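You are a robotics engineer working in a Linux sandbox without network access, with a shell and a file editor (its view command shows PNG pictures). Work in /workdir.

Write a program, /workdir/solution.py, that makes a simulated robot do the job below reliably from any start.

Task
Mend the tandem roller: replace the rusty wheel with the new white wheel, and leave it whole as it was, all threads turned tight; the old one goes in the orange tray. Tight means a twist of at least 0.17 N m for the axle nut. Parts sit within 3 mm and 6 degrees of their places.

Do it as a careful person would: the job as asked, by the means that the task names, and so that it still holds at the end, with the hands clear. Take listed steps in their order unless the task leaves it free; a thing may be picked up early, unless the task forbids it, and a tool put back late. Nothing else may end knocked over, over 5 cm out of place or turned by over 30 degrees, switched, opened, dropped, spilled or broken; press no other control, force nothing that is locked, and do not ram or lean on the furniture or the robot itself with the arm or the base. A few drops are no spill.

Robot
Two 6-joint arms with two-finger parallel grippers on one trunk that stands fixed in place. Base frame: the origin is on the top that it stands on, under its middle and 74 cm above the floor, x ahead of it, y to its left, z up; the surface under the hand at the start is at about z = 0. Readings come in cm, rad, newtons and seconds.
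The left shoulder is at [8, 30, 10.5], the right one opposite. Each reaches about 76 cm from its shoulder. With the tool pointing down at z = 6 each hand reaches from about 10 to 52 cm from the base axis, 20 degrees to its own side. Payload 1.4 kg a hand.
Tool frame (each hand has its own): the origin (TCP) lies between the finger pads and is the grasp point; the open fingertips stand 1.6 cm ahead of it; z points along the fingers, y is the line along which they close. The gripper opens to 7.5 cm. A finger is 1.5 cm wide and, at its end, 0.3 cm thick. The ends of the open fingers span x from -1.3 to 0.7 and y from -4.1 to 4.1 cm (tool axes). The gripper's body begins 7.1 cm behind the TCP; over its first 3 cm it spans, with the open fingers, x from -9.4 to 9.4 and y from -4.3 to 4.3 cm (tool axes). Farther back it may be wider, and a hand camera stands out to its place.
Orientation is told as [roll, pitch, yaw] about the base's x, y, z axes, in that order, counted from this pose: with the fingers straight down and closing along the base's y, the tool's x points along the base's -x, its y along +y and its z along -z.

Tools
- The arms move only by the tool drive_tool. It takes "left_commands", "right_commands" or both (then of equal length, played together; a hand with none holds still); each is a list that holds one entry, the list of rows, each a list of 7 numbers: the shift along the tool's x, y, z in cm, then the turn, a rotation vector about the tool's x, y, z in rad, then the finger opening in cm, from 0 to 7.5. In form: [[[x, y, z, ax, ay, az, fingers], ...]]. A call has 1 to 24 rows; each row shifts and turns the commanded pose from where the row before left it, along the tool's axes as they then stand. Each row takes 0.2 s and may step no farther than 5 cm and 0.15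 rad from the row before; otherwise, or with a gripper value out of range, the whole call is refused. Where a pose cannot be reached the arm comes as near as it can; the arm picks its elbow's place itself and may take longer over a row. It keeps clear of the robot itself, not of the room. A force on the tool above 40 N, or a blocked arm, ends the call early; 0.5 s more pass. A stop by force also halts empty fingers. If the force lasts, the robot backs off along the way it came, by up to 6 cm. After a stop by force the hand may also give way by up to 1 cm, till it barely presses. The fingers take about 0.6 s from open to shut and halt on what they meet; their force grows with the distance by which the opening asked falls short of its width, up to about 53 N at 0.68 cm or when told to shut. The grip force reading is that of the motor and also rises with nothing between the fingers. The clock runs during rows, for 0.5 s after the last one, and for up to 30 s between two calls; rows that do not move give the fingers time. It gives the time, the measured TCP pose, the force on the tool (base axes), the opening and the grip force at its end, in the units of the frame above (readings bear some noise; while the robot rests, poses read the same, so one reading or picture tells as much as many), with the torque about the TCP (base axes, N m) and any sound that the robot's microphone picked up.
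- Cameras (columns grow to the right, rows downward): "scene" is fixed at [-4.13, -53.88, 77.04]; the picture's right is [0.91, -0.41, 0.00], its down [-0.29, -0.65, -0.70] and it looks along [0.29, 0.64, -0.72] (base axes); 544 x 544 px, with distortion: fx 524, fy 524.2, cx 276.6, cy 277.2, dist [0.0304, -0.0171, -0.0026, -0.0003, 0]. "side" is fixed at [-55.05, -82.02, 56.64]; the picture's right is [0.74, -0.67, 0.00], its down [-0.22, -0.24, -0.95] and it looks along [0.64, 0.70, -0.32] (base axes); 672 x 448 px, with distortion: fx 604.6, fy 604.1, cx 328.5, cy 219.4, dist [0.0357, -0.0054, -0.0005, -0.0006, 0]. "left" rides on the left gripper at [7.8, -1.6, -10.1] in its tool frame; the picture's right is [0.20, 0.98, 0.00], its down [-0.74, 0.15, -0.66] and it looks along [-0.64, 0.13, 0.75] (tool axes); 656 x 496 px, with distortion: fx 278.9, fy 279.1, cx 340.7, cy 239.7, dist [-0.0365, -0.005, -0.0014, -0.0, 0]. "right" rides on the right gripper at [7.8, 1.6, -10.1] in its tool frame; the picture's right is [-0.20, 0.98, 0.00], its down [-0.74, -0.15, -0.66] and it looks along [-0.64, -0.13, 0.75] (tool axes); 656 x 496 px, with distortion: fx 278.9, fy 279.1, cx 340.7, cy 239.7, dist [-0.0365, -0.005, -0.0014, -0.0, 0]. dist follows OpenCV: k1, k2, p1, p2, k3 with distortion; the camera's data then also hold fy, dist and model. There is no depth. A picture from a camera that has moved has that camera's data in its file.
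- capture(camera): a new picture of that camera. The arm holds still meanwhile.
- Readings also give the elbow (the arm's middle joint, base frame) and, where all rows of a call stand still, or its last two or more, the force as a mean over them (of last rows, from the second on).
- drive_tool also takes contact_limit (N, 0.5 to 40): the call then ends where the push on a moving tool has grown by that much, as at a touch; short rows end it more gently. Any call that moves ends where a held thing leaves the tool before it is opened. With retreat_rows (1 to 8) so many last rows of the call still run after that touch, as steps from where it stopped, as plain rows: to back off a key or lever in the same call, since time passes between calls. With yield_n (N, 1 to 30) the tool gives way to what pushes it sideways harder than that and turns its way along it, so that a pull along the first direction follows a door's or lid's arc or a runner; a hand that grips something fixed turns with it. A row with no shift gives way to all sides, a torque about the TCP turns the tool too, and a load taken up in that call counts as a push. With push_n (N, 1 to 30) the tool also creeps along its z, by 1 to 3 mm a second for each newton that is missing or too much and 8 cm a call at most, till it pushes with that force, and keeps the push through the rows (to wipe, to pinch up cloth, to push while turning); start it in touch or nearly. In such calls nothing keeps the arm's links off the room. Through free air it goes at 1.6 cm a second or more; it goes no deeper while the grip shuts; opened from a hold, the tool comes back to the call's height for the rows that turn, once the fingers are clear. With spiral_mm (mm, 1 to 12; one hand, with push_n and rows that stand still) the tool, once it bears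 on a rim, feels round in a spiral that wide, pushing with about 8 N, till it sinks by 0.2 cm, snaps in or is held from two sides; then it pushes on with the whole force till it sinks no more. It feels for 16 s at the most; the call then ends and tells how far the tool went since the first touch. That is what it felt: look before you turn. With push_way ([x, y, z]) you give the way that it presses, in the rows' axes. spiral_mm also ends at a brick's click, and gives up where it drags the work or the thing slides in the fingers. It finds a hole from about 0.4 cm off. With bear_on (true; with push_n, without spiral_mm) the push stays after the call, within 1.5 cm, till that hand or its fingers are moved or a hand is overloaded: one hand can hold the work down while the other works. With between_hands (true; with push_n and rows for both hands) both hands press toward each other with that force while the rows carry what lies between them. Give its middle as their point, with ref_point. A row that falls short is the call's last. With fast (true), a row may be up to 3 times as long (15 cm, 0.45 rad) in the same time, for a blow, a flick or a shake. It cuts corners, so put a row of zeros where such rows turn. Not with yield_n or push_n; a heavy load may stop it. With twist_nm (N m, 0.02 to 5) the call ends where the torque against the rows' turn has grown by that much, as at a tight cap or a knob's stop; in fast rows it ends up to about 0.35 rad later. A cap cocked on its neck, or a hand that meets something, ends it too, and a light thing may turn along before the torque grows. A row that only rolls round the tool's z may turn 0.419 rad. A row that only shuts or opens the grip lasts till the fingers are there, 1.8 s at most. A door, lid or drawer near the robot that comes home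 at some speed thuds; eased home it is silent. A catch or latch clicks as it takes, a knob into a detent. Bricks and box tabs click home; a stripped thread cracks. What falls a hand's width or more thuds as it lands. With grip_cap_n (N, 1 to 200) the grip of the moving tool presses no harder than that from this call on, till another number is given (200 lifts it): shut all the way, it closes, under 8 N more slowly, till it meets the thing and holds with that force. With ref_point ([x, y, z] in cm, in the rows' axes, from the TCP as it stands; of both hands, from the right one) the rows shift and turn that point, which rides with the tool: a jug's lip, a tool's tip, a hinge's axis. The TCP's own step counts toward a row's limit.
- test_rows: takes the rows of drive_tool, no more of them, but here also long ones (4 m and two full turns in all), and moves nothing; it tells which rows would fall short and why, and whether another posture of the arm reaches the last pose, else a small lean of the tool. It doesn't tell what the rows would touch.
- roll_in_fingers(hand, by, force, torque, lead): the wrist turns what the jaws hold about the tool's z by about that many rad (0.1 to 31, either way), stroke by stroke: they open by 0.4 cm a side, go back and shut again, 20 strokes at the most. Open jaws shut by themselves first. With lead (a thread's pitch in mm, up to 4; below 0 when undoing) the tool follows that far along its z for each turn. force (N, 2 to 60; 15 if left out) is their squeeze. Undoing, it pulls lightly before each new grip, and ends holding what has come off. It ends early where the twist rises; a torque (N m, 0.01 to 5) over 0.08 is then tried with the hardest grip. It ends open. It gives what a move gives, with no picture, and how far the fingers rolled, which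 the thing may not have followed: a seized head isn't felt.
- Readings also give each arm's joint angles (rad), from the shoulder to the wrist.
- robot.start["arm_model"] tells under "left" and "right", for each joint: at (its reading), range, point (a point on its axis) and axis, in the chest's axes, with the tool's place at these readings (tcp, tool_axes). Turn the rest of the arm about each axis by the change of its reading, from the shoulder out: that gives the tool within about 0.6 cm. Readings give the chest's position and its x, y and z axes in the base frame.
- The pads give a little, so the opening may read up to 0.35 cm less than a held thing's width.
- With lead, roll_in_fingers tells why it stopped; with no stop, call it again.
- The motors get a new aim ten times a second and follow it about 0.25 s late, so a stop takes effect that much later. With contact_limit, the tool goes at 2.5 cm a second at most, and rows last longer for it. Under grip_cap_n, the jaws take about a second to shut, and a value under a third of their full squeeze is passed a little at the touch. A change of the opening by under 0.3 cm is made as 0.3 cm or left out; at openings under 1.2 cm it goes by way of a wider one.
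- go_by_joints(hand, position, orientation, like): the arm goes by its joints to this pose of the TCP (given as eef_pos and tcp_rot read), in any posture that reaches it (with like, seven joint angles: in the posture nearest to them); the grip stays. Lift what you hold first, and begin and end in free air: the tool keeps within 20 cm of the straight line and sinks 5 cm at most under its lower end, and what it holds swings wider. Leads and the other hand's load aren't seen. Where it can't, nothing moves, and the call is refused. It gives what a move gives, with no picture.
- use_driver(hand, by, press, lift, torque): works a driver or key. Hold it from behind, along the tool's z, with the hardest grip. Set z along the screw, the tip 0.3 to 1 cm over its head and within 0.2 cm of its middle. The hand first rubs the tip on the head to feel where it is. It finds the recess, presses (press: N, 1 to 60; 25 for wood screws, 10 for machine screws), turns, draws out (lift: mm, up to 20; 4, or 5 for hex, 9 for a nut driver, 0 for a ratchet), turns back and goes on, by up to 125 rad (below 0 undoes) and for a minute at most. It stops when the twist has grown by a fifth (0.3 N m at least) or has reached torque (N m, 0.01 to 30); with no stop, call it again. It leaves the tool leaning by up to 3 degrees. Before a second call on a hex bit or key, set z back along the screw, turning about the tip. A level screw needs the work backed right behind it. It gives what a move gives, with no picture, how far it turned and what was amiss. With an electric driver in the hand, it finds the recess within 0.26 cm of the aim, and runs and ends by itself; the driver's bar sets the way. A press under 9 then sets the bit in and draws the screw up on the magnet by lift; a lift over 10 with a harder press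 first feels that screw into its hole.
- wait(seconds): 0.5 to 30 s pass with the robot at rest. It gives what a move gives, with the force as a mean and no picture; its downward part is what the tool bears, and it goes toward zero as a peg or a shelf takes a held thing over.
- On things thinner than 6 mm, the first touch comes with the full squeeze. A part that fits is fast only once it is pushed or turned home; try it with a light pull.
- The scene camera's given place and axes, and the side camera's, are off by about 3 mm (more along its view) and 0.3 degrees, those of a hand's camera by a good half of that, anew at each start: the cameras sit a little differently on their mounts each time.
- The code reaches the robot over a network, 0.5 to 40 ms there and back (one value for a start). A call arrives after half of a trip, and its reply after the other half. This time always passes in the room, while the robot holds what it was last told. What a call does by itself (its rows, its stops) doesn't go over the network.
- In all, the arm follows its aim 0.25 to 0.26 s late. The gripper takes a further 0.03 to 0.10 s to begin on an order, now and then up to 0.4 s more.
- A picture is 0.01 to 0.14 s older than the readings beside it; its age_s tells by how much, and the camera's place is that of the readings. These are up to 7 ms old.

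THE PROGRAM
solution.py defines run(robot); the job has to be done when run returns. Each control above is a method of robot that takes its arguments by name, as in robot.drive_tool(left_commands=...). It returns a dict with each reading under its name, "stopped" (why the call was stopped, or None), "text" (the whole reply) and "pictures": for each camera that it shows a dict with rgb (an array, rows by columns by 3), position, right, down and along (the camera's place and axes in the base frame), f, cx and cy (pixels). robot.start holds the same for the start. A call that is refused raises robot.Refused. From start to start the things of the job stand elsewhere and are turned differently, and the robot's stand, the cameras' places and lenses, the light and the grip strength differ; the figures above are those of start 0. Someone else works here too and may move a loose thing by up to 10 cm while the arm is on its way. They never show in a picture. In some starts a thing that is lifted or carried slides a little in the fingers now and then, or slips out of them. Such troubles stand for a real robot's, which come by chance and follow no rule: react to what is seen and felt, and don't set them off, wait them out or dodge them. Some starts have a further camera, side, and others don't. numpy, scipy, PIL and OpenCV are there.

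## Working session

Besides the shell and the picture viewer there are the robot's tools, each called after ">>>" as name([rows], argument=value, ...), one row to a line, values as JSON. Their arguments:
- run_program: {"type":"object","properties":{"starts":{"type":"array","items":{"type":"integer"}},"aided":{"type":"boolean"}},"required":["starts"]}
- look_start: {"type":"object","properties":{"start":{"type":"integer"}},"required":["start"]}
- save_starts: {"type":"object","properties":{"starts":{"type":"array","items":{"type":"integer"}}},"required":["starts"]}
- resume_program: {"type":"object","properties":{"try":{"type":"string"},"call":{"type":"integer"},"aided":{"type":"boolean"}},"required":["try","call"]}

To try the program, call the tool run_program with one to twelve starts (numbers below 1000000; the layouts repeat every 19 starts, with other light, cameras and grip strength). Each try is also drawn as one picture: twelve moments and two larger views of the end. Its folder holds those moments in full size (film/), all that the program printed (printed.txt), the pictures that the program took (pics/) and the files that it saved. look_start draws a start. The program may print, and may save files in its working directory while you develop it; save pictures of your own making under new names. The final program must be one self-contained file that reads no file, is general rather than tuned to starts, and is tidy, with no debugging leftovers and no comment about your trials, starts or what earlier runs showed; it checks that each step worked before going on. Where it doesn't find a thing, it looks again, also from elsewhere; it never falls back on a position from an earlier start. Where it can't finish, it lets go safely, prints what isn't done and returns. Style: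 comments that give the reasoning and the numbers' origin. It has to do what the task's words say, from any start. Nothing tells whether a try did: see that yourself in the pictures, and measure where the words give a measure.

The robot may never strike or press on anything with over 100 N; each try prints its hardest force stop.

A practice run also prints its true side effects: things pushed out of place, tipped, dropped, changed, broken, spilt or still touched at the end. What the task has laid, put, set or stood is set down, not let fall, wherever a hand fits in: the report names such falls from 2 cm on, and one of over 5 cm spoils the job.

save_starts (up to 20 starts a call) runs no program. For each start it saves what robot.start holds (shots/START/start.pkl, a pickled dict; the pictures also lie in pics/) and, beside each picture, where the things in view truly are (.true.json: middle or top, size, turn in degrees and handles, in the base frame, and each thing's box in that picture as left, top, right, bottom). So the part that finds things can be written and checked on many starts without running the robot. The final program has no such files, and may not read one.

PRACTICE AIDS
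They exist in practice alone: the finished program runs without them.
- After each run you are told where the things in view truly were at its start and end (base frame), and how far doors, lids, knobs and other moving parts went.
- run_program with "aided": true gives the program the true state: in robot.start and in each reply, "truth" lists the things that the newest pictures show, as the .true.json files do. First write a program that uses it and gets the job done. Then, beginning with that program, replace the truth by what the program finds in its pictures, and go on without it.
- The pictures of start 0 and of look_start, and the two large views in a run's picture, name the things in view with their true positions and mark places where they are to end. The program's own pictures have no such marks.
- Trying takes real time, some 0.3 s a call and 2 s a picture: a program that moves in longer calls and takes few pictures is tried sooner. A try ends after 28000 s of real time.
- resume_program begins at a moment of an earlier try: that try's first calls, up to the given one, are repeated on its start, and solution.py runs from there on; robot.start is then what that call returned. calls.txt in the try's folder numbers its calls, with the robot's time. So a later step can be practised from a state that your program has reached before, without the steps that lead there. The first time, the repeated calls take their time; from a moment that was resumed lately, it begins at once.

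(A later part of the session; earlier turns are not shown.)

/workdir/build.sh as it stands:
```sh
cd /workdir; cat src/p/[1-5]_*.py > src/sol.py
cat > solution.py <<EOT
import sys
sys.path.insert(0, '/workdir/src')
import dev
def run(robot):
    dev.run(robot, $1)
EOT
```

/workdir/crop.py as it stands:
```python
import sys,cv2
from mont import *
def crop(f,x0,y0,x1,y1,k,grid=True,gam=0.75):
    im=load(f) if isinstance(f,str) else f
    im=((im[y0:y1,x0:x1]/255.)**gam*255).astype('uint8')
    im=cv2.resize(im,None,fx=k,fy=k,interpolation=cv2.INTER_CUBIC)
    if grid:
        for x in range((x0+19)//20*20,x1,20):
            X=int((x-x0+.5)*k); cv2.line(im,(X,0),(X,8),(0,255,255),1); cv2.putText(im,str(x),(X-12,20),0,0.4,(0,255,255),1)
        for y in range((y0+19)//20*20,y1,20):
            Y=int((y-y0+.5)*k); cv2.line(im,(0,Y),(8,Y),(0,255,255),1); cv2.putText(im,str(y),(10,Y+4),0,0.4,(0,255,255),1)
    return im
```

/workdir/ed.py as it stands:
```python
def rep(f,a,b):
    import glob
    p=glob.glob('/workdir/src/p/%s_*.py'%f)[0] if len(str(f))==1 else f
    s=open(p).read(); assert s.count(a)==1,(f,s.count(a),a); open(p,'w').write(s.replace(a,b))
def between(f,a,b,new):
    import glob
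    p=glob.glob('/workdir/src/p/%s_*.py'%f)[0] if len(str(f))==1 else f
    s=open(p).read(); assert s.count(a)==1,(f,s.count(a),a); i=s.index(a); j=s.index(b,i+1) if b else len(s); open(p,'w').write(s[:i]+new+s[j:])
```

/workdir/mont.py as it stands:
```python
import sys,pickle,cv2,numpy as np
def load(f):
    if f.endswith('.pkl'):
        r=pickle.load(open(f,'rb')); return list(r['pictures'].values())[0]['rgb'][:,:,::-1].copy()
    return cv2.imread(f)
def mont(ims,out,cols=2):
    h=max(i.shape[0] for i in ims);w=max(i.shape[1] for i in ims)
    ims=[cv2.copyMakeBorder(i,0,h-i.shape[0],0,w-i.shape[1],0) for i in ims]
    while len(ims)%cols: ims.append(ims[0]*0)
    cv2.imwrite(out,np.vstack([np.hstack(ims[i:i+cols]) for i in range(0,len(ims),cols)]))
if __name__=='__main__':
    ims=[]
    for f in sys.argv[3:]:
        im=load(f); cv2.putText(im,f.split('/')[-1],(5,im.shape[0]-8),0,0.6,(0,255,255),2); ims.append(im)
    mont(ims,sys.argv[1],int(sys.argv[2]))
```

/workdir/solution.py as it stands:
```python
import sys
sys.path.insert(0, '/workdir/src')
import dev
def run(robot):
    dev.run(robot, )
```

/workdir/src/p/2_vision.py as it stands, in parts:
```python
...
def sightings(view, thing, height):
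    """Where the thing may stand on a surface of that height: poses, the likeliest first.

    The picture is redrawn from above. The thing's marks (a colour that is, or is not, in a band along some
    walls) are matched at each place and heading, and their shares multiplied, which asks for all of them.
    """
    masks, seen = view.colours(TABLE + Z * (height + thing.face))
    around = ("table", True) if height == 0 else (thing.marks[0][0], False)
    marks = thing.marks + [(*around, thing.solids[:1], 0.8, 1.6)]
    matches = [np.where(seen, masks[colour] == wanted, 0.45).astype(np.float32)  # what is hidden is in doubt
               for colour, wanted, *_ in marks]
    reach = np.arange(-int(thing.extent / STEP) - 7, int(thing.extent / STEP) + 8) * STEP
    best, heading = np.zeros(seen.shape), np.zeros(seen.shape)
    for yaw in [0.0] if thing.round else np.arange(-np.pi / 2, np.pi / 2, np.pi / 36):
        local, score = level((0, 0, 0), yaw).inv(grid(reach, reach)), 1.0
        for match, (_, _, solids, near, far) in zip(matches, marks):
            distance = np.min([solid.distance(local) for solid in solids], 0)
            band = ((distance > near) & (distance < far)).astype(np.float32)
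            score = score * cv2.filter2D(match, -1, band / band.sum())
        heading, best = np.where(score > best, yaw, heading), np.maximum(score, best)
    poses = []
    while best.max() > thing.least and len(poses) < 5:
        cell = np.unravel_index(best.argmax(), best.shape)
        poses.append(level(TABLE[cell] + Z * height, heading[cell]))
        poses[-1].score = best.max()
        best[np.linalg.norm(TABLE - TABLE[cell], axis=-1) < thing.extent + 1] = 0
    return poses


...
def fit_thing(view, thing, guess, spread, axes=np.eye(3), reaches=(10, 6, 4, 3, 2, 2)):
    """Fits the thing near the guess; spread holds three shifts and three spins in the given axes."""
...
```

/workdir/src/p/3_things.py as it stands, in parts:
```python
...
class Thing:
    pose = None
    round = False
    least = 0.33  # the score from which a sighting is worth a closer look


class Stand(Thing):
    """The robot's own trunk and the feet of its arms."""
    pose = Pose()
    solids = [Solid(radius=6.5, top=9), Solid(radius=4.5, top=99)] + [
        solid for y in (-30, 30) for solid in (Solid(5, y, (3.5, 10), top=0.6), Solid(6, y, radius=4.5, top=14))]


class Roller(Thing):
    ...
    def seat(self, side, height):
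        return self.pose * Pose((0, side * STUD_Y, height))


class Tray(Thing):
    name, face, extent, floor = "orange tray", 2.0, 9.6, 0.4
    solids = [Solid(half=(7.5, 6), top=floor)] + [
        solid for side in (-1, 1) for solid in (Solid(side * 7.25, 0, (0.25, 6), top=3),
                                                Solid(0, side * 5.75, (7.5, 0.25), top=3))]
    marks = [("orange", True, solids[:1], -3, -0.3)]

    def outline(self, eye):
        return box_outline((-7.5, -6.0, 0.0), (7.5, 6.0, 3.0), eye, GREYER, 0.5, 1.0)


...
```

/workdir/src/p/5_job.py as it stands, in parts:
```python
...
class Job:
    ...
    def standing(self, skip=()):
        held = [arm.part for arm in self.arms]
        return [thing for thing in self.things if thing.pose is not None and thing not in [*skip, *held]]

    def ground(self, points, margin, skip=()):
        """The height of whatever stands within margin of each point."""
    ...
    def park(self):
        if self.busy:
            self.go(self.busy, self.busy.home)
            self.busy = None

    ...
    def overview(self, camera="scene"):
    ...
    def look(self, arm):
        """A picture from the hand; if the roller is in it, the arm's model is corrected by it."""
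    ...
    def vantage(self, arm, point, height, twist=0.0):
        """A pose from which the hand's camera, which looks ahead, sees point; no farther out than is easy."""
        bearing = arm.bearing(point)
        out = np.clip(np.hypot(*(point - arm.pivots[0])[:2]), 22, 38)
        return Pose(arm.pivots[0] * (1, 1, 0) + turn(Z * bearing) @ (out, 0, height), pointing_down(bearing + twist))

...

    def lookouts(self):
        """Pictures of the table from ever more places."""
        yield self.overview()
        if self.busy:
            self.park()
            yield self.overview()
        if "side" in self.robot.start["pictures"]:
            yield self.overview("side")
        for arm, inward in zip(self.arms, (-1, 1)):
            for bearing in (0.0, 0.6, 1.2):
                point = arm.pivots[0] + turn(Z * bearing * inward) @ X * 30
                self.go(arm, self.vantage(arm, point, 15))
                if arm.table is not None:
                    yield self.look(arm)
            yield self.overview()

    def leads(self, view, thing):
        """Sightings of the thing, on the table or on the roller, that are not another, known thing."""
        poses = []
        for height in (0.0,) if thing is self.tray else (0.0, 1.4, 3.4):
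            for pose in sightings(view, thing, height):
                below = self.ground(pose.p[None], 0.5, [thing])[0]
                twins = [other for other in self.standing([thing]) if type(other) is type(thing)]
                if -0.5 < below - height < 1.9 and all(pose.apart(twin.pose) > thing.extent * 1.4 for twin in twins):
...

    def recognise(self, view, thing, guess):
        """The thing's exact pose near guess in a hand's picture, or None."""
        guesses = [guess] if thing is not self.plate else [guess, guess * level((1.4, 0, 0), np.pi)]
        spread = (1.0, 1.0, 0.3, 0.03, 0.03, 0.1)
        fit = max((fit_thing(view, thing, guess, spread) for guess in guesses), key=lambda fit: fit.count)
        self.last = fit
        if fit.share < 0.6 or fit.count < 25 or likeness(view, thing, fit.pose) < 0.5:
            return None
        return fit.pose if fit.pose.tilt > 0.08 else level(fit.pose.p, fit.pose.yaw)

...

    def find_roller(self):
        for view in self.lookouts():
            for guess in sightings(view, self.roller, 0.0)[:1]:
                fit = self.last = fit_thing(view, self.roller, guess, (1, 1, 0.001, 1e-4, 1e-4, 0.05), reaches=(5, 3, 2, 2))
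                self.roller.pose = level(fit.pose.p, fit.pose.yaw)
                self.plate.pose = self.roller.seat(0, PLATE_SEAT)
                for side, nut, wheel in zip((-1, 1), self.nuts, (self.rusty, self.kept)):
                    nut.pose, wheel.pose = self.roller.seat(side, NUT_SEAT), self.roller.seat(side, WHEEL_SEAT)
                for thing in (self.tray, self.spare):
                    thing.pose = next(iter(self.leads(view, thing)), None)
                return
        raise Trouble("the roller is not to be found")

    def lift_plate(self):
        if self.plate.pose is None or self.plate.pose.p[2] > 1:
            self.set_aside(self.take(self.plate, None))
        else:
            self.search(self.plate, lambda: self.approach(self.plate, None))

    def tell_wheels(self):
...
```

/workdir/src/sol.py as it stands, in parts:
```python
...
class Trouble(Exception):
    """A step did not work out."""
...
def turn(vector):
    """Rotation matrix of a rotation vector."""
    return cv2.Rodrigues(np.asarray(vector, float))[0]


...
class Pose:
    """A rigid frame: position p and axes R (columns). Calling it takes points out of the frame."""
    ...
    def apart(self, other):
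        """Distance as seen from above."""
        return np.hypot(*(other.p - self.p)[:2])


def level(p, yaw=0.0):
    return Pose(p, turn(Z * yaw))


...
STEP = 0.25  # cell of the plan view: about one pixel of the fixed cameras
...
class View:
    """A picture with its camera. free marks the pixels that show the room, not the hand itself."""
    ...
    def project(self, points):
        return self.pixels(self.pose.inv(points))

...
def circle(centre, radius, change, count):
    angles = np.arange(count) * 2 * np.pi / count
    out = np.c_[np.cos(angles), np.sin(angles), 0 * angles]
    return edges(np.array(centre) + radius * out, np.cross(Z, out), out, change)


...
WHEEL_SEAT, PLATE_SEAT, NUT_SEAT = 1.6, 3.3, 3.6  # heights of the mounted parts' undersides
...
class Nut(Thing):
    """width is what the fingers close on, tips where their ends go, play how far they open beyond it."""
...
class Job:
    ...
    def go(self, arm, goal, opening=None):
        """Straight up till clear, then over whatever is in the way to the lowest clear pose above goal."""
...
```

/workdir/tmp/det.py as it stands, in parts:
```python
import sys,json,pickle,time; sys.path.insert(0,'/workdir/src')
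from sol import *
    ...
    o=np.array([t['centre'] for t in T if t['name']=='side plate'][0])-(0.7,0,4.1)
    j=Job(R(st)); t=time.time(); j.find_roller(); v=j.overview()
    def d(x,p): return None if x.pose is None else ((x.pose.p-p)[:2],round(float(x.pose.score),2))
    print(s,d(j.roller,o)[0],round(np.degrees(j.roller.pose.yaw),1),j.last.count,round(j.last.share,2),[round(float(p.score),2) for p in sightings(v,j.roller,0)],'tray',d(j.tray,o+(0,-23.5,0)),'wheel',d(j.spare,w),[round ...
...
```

View /workdir/tmp/m.png

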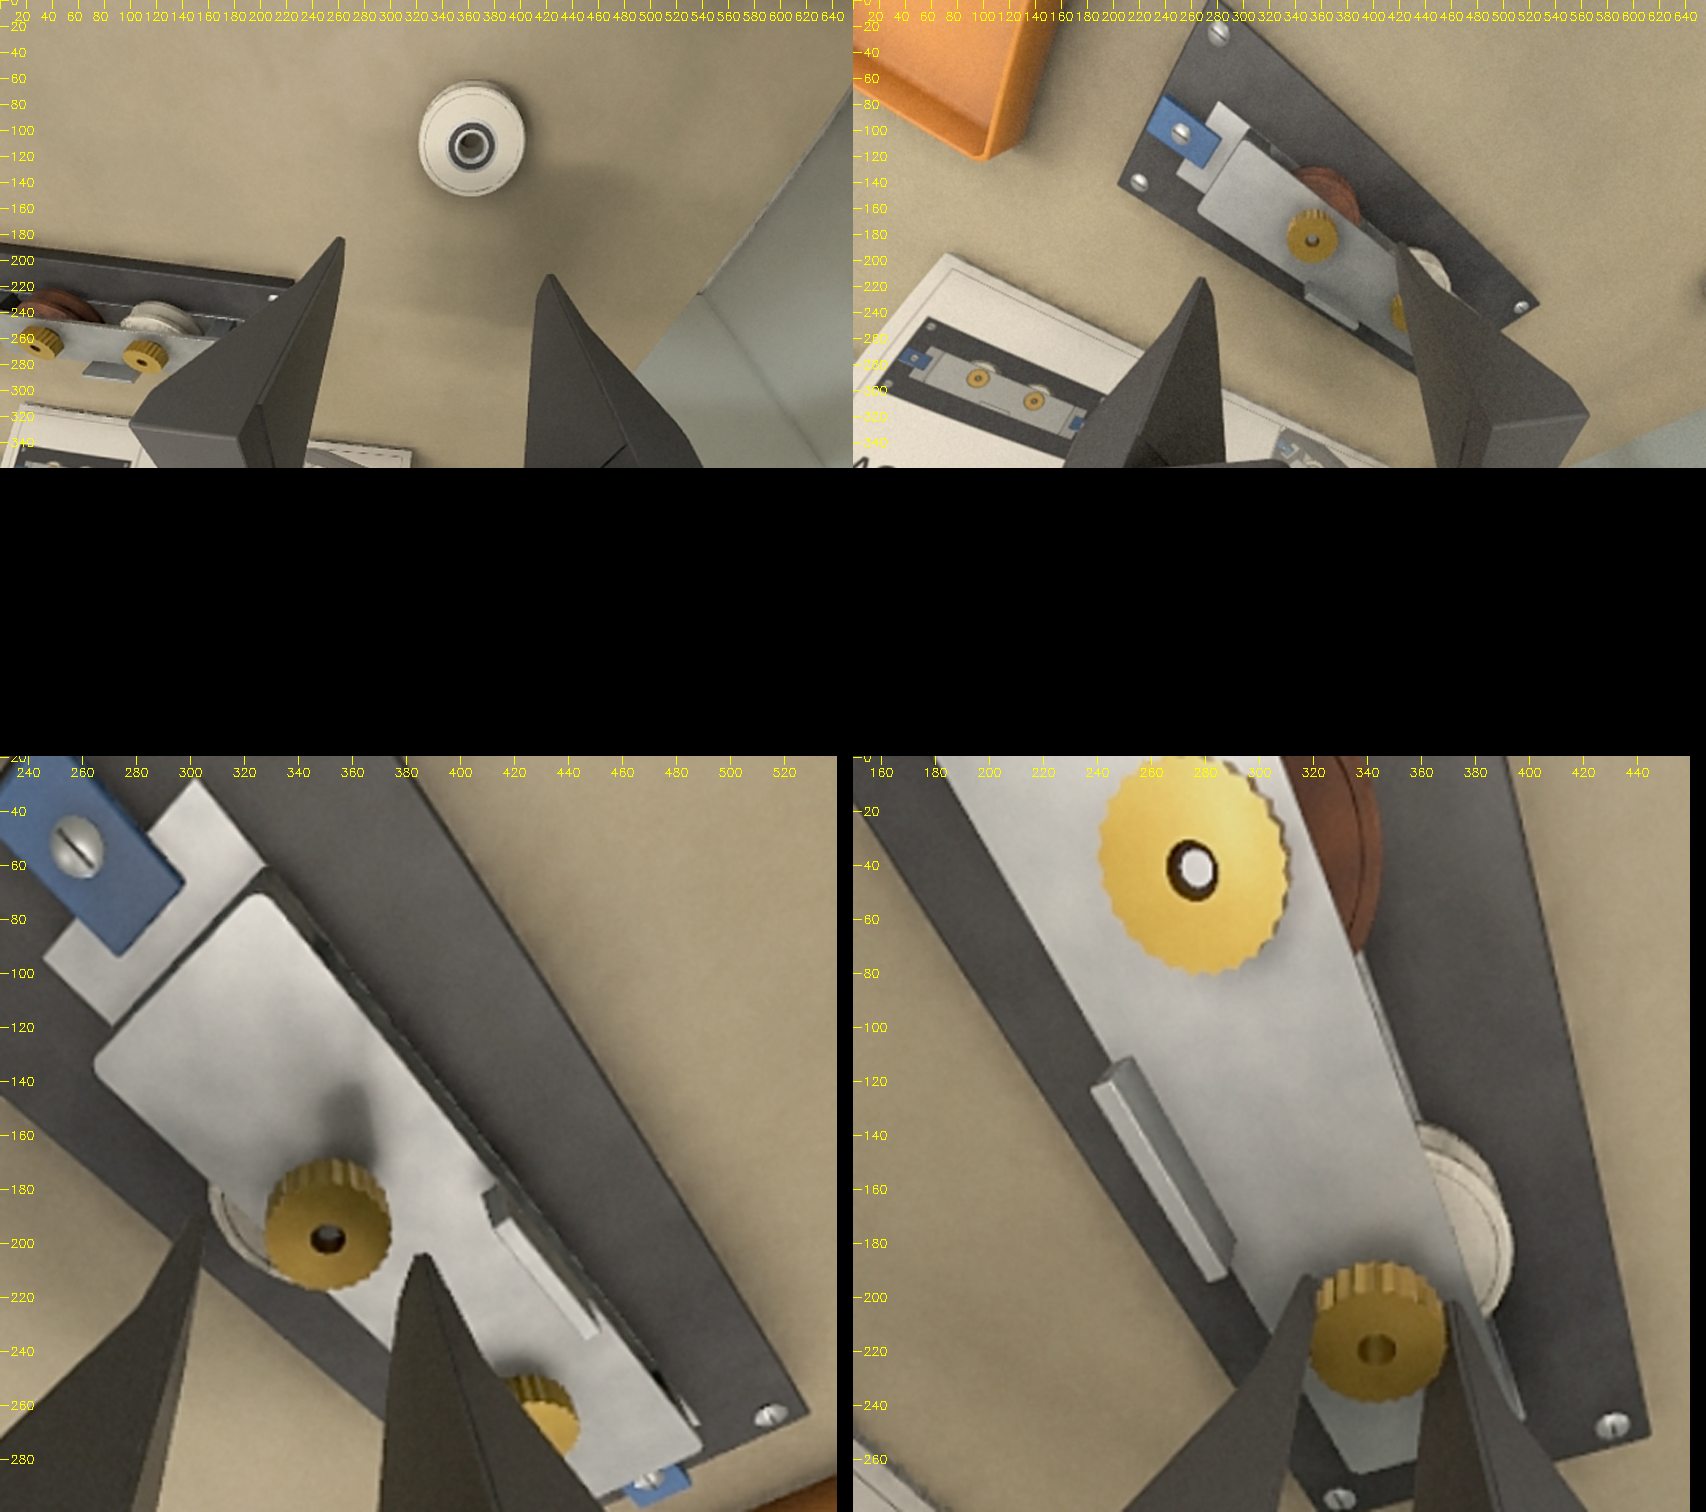

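```bash
cd /workdir && sed -i "s/round(float(x.pose.score),2)/round(float(getattr(x.pose,'score',0)),2)/" tmp/det.py; python3 tmp/det.py
```

```text
0 [-0.01 -0.27] 0.4 99 1.0 [0.29] tray (array([ 0.2, -1. ]), 0.46) wheel (array([-0.25, -0.45]), 0.92) [0.92] 1.7
1 [-0.38  0.42] 0.0 208 1.0 [0.79, 0.16, 0.15] tray (array([-0.55,  0.25]), 0.99) wheel (array([-0.45,  0.45]), 0.56) [0.56, 0.39] 1.7
2 [0.29 0.55] -0.2 92 0.99 [0.2] tray (array([ 0.45, -1.25]), 0.5) wheel (array([0.1, 0.3]), 0.78) [0.78, 0.5, 0.45, 0.44] 1.7
3 [-0.55  0.21] 0.1 99 0.93 [0.28, 0.17, 0.17, 0.15] tray (array([1.7, 0.5]), 0.73) wheel (array([-0.6 ,  0.25]), 0.79) [0.79, 0.53, 0.51] 1.7
4 [ 0.27 -0.17] 0.1 187 0.99 [0.6] tray (array([0.2, 0.5]), 0.59) wheel (array([ 0.2 , -0.15]), 0.84) [0.84] 1.7
5 [0.4  0.71] -0.1 169 0.95 [0.48] tray (array([-1.3,  1. ]), 0.76) wheel (array([ -7.65, -17.  ]), 0.39) [0.39] 1.7
6 [-0.66 -0.56] -0.3 204 1.0 [0.67, 0.16] tray (array([-0.8, -0.5]), 0.86) wheel (array([-0.6 , -0.55]), 0.58) [0.58] 1.6
7 [ 0.42 -0.42] -0.2 122 0.98 [0.33] tray (array([-1.55, -0.25]), 0.75) wheel (array([ 0.4, -0.3]), 0.83) [0.83] 1.6
8 [-0.15  1.  ] 0.3 115 1.0 [0.3] tray (array([ 0.45, -0.25]), 0.48) wheel (array([-0.5,  0.9]), 0.8) [0.8, 0.39, 0.39] 1.6
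9 [0.53 0.56] 0.1 194 0.98 [0.59, 0.16] tray (array([-1.05,  0.25]), 0.72) wheel None [] 1.7
10 [ 0.16 -0.03] -0.2 188 0.98 [0.64, 0.18] tray None wheel (array([ 0.25, -0.2 ]), 0.96) [0.96, 0.35, 0.34, 0.36] 1.5
11 [ 0.17 -1.03] 0.2 119 1.0 [0.29] tray None wheel (array([ 0.25, -0.95]), 0.92) [0.92] 1.6
12 [-0.44  0.68] -0.1 78 0.97 [0.24, 0.16] tray (array([-2.8 ,  0.75]), 0.71) wheel (array([-0.55,  0.6 ]), 0.86) [0.86, 0.39, 0.38] 1.6
13 [-0.25 -0.22] -0.1 198 0.98 [0.69, 0.15] tray (array([-1.8, -1.5]), 0.46) wheel (array([-0.15, -0.5 ]), 0.96) [0.96, 0.45] 1.7
14 [-0.21 -0.26] 0.2 176 0.88 [0.65] tray (array([-0.3,  0.5]), 0.52) wheel (array([-0.25, -0.75]), 0.9) [0.9] 1.7
15 [ 0.57 -0.19] 4.4 44 0.44 [0.21, 0.15] tray (array([-1.05,  0.25]), 0.73) wheel (array([ 1.25, -0.25]), 0.6) [0.6, 0.39, 0.42] 1.7
16 [ 0.5  44.84] -90.1 50 0.89 [0.16, 0.15] tray (array([-2.3 ,  0.25]), 0.72) wheel (array([-0.25, -0.1 ]), 0.49) [0.49] 1.8
17 [0.31 0.27] -0.2 185 0.98 [0.54, 0.19, 0.16, 0.16] tray (array([-0.3,  1. ]), 0.46) wheel (array([0. , 0.4]), 0.87) [0.87, 0.39] 1.8
18 [0.86 0.49] -0.2 196 1.0 [0.69, 0.16, 0.15] tray (array([-19.8 ,  54.25]), 0.33) wheel (array([0.85, 0.6 ]), 0.93) [0.93, 0.45] 1.8
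```

```bash
cd /workdir && python3 - <<'EOF'
from ed import *
rep(2,"thing.solids[:1], 0.8, 1.6)]","thing.solids[:1], 0.8, 0.8 + thing.yard)]")
rep(2,"reach = np.arange(-int(thing.extent / STEP) - 7, int(thing.extent / STEP) + 8) * STEP","cells = int((thing.extent + thing.yard + 1) / STEP)\n    reach = np.arange(-cells, cells + 1) * STEP")
rep(3,"    least = 0.33  #","    yard = 0.8  # width of the band round it that must look like its ground\n    least = 0.35  #")
rep(3,'name, face, extent, floor = "orange tray", 2.0, 9.6, 0.4','name, face, extent, yard, floor = "orange tray", 1.5, 9.6, 3.0, 0.4')
between(5,'    def lookouts','    def recognise','''    def lookouts(self):
        """Pictures of the table from ever more places. Each move of an arm also clears the fixed camera's view."""
        yield self.overview()
        if self.busy:
            self.park()
            yield self.overview()
        if "side" in self.robot.start["pictures"]:
            yield self.overview("side")
        for arm, inward in zip(self.arms, (-1, 1)):
            for bearing in (0.1, 0.7, 1.2):
                self.go(arm, self.vantage(arm, arm.pivots[0] + turn(Z * bearing * inward) @ X * 24, 14))
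                if arm.table is not None:
                    yield self.look(arm)
                yield self.overview()

    def leads(self, view, thing, heights=(0.0, 1.4, 3.4)):
        """Sightings of the thing, on the table or on the roller's levels, that are not a known twin of it."""
        twins = [other for other in self.standing([thing]) if other.name == thing.name]
        return [pose for height in heights[:1 if thing is self.tray else 3] for pose in sightings(view, thing, height)
                if -0.5 < self.ground(pose.p[None], 0.5, [thing])[0] - height < 1.9
                and all(pose.apart(twin.pose) > thing.extent * 1.4 for twin in twins)]

''')
rep(3,'''    pose = Pose()
''','''    name, pose = "stand", Pose()
''')
rep(5,"fit = max((fit_thing(view, thing, guess, spread) for guess in guesses), key=lambda fit: fit.count)","reaches = (30, 20, 12, 8, 4, 3, 2) if thing is self.tray else (10, 6, 4, 3, 2, 2)\n        fit = max((fit_thing(view, thing, guess, spread, reaches=reaches) for guess in guesses), key=lambda fit: fit.count)")
between(5,'    def find_roller','    def lift_plate','''    def find_roller(self):
        """It is nearly the same either way round, so both ways are fitted."""
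        for view in self.lookouts():
            fits = [fit_thing(view, self.roller, guess * flip, (1, 1, 0.001, 1e-4, 1e-4, 0.05), reaches=(5, 3, 2, 2))
                    for guess in sightings(view, self.roller, 0.0) for flip in (Pose(), level((1.2, 0, 0), np.pi))]
            fits = [fit for fit in fits if fit.share > 0.8 and fit.count > 85]  # about half of its outline
            if fits:
                pose = max(fits, key=lambda fit: fit.count).pose
                self.last = max(fits, key=lambda fit: fit.count)
                self.roller.pose = level(pose.p, pose.yaw)
                self.plate.pose = self.roller.seat(0, PLATE_SEAT)
                for side, nut, wheel in zip((-1, 1), self.nuts, (self.rusty, self.kept)):
                    nut.pose, wheel.pose = self.roller.seat(side, NUT_SEAT), self.roller.seat(side, WHEEL_SEAT)
                for thing in (self.tray, self.spare):
                    thing.pose = next(iter(self.leads(view, thing, [0.0])), None)
                return
        raise Trouble("the roller is not to be found")

''')
EOF
sh build.sh ""; sed -i 's/j=Job(R(st)); t=time.time(); j.find_roller(); v=j.overview()/j=Job(R(st)); t=time.time(); v=j.overview(); j.lookouts=lambda: [v]\n    try: j.find_roller()\n    except Trouble: print(s,"not found"); continue/' tmp/det.py; python3 tmp/det.py
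```

```text
0 [-0.01 -0.27] 0.4 99 1.0 [0.29] tray (array([ 0.45, -0.75]), 0.46) wheel (array([-0.25, -0.45]), 0.92) [0.92] 1.7
1 [-0.38  0.42] 0.0 208 1.0 [0.79, 0.16, 0.15] tray (array([-0.3,  0. ]), 0.99) wheel (array([-0.45,  0.45]), 0.56) [0.56, 0.39, 0.51] 1.6
2 [0.29 0.55] -0.2 92 0.99 [0.2] tray (array([ 1.2 , -0.75]), 0.51) wheel (array([0.1, 0.3]), 0.78) [0.78, 0.5, 0.45, 0.44] 1.6
3 [-0.55  0.21] 0.1 99 0.93 [0.28, 0.17, 0.17, 0.15] tray (array([ 0.45, -0.75]), 0.75) wheel (array([-0.6 ,  0.25]), 0.79) [0.79, 0.53, 0.51] 1.7
4 [ 0.27 -0.17] 0.1 187 0.99 [0.6] tray (array([0.2, 0.5]), 0.59) wheel (array([ 0.2 , -0.15]), 0.84) [0.84] 1.5
5 [0.4  0.71] -0.1 169 0.95 [0.48] tray (array([0.7, 0. ]), 0.91) wheel None [0.43, 0.39] 1.5
6 [-0.66 -0.56] -0.3 204 1.0 [0.67, 0.16] tray (array([-0.55, -1.  ]), 0.96) wheel (array([-0.6 , -0.55]), 0.58) [0.58, 0.42] 1.7
7 [ 0.42 -0.42] -0.2 122 0.98 [0.33] tray (array([ 0.2 , -0.75]), 0.86) wheel (array([ 0.4, -0.3]), 0.83) [0.83, 0.44] 1.6
8 [-0.15  1.  ] 0.3 115 1.0 [0.3] tray (array([0.7, 0. ]), 0.5) wheel (array([-0.5,  0.9]), 0.8) [0.8, 0.39, 0.39] 1.5
9 [0.53 0.56] 0.1 194 0.98 [0.59, 0.16] tray (array([-0.05,  0.25]), 0.81) wheel None [0.42] 1.6
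10 [ 0.16 -0.03] -0.2 188 0.98 [0.64, 0.18] tray None wheel (array([ 0.25, -0.2 ]), 0.96) [0.96, 0.36] 1.6
11 [ 0.17 -1.03] 0.2 119 1.0 [0.29] tray None wheel (array([ 0.25, -0.95]), 0.92) [0.92] 1.6
12 not found
13 [-0.25 -0.22] -0.1 198 0.98 [0.69, 0.15] tray (array([-2.3 , -1.25]), 0.48) wheel (array([-0.15, -0.5 ]), 0.96) [0.96, 0.45, 0.45] 1.8
14 [-0.21 -0.26] 0.2 176 0.88 [0.65] tray (array([-0.8 ,  0.25]), 0.49) wheel (array([-0.25, -0.75]), 0.9) [0.9, 0.43] 1.6
15 not found
16 not found
17 [0.31 0.27] -0.2 185 0.98 [0.54, 0.19, 0.16, 0.16] tray (array([-0.05,  0.75]), 0.46) wheel (array([0. , 0.4]), 0.87) [0.87, 0.39, 0.4] 1.7
18 [0.86 0.49] -0.2 196 1.0 [0.69, 0.16, 0.15] tray None wheel (array([0.85, 0.6 ]), 0.93) [0.93, 0.45, 0.45] 1.7
```

```bash
cd /workdir && cat > dv.py <<'EOF'
import pickle,sys,glob
sys.path.insert(0,'/workdir/src')
from sol import *
from crop import crop
from mont import mont,load
np.set_printoptions(linewidth=200,suppress=True,precision=2)
def getv(f):
    r=pickle.load(open(f,'rb')); v=View(r['pictures'][r['side']]); v.r=r
    if 'cam' in r:
        v.pose=Pose(*r['cam']); v.table=r['table']; v.job=pickle.loads(r['job']); v.O=v.job.roller.pose
        v.free=np.unpackbits(r['free'])[:v.free.size].reshape(v.free.shape)
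        v.arm={a.side:a for a in v.job.arms}.get(r['side'])
    else:
        v.mount=Pose(*r['mount']); v.tool=Pose(*r['pose']); v.pose=v.tool*v.mount; v.O=Pose(*r['O'])
    return v
def ray(v,u,w):
    p=np.array([[[u,w]]],float)
    K=np.array([[v.f[0],0,v.c[0]],[0,v.f[1],v.c[1]],[0,0,1]])
    x=cv2.undistortPoints(p,K,v.dist)[0,0]
    return v.pose.R@np.r_[x,1]
def onz(v,u,w,z):
    d=ray(v,u,w); return v.pose.p+d*(z-v.pose.p[2])/d[2]
def bgr(v): return np.ascontiguousarray(v.r['pictures'][v.r['side']]['rgb'][:,:,::-1])
def overlay(v,curves,box,k,gam=0.75):
    x0,y0,x1,y1=box
    im=crop(bgr(v),x0,y0,x1,y1,k,gam=gam)
    for c in curves:
        for u,w in v.project(c): cv2.circle(im,(int((u-x0+.5)*k),int((w-y0+.5)*k)),1,(0,0,255),-1)
    return im
def showfit(v,fit,size=420,pad=12):
    goal,miss,found,rows,normal=fit.dbg; uv=goal+miss[:,None]*normal
    x0,y0=np.maximum(uv.min(0)-pad,0).astype(int); x1,y1=np.minimum(uv.max(0)+pad,v.free.shape[::-1]).astype(int)
    k=size/max(x1-x0,y1-y0); im=crop(bgr(v),x0,y0,x1,y1,k,grid=False)
    for p,m,f in zip(uv,miss,found):
        cv2.circle(im,tuple(((p-(x0,y0)+.5)*k).astype(int)),2,(0,255,0) if f and abs(m)<.7 else (0,0,255),-1)
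    cv2.putText(im,f'{fit.count} {fit.share:.2f}',(3,15),0,.5,(0,255,255),1)
    return im
def circ(c,r,n=40):
    a=np.arange(n)*2*np.pi/n; return np.array(c)+r*np.c_[np.cos(a),np.sin(a),0*a]
EOF
python3 -c "
from dv import *
ims=[]
for f in sorted(glob.glob('runs/009_start0/0*.pkl'))[2::2]+sorted(glob.glob('runs/011_start0/0*.pkl'))[:10]:
    v=getv(f); T=[t for t in v.r['truth'] if t['name']=='axle nut' and t['centre'][1]>2][0]
    g=Pose(np.array(T['centre'])-(0,0,.65))
    fit=fit_thing(v,Nut(),g,(0.3, 0.05, 0.3, 0.01, 0.1, 0.01),v.tool.R)
    f2=fit_thing(v,Nut(),g,(0.3, 0.05, 0.3, 0.01, 0.01, 0.01),v.tool.R)
    print(f[-12:],fit.count,round(fit.share,2),fit.x[:3],np.degrees(fit.x[4]).round(1),'|',f2.x[:3],(v.tool.inv*f2.pose).p); ims.append(showfit(v,fit,300))
mont(ims,'tmp/m.png',6)
"
```

```text
t0/003_t.pkl 28 0.5 [-0.   -0.   -0.03] -0.8 | [ 0.04 -0.01 -0.06] [-0.08 -0.02  1.8 ]
t0/005_t.pkl 31 0.55 [-0.02  0.   -0.03] -1.0 | [-0.01  0.   -0.04] [ 0.04 -0.02  1.62]
t0/007_t.pkl 30 0.54 [-0.02  0.   -0.03] 1.3 | [-0.02  0.   -0.03] [-0.04 -0.01  1.61]
t0/009_t.pkl 30 0.54 [-0.06  0.    0.01] -0.6 | [-0.05  0.    0.01] [-0.19 -0.02  1.68]
t0/011_t.pkl 29 0.52 [ 0.01 -0.01 -0.09] -0.8 | [ 0.02 -0.01 -0.09] [ 0.07 -0.02  1.76]
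t0/013_t.pkl 26 0.46 [ 0.02  0.03 -0.08] -0.5 | [ 0.04  0.03 -0.09] [ 0.03 -0.04  1.66]
015_away.pkl 28 0.5 [-0.05 -0.01  0.1 ] 1.1 | [-0.06 -0.01  0.1 ] [-0.14  0.02  1.85]
t0/001_a.pkl 28 0.5 [-0.05  0.    0.04] -1.8 | [ 0.04  0.   -0.04] [ 0.03 -0.04  1.66]
t0/002_b.pkl 30 0.54 [-0.02  0.01 -0.05] -2.2 | [-0.02  0.02 -0.03] [-0.01 -0.03  1.72]
t0/003_c.pkl 31 0.55 [-0.    0.01 -0.02] -2.3 | [-0.02  0.01  0.02] [-0.07 -0.02  1.77]
t0/004_d.pkl 32 0.57 [-0.03 -0.   -0.06] -1.6 | [-0.04  0.   -0.03] [-0.04 -0.02  1.75]
t0/005_e.pkl 31 0.55 [-0.01 -0.01 -0.07] -1.2 | [ 0.03 -0.01 -0.1 ] [ 0.02 -0.02  1.69]
t0/006_t.pkl 29 0.52 [-0.03 -0.01  0.03] -1.3 | [ 0.01 -0.02 -0.01] [ 0.01 -0.03  1.71]
t0/007_t.pkl 26 0.46 [-0.07 -0.01  0.03] -1.1 | [-0.04 -0.02  0.  ] [-0.34 -0.02  1.97]
t0/008_t.pkl 26 0.46 [-0.07 -0.01  0.09] -0.9 | [-0.03 -0.02  0.05] [-0.12 -0.03  1.89]
t0/009_t.pkl 33 0.59 [-0.04  0.01  0.02] -0.1 | [-0.04  0.    0.02] [-0.39 -0.    1.95]
t0/010_t.pkl 29 0.52 [-0.08 -0.01  0.11] -1.1 | [-0.03 -0.02  0.06] [ 0.01 -0.03  1.87]
```

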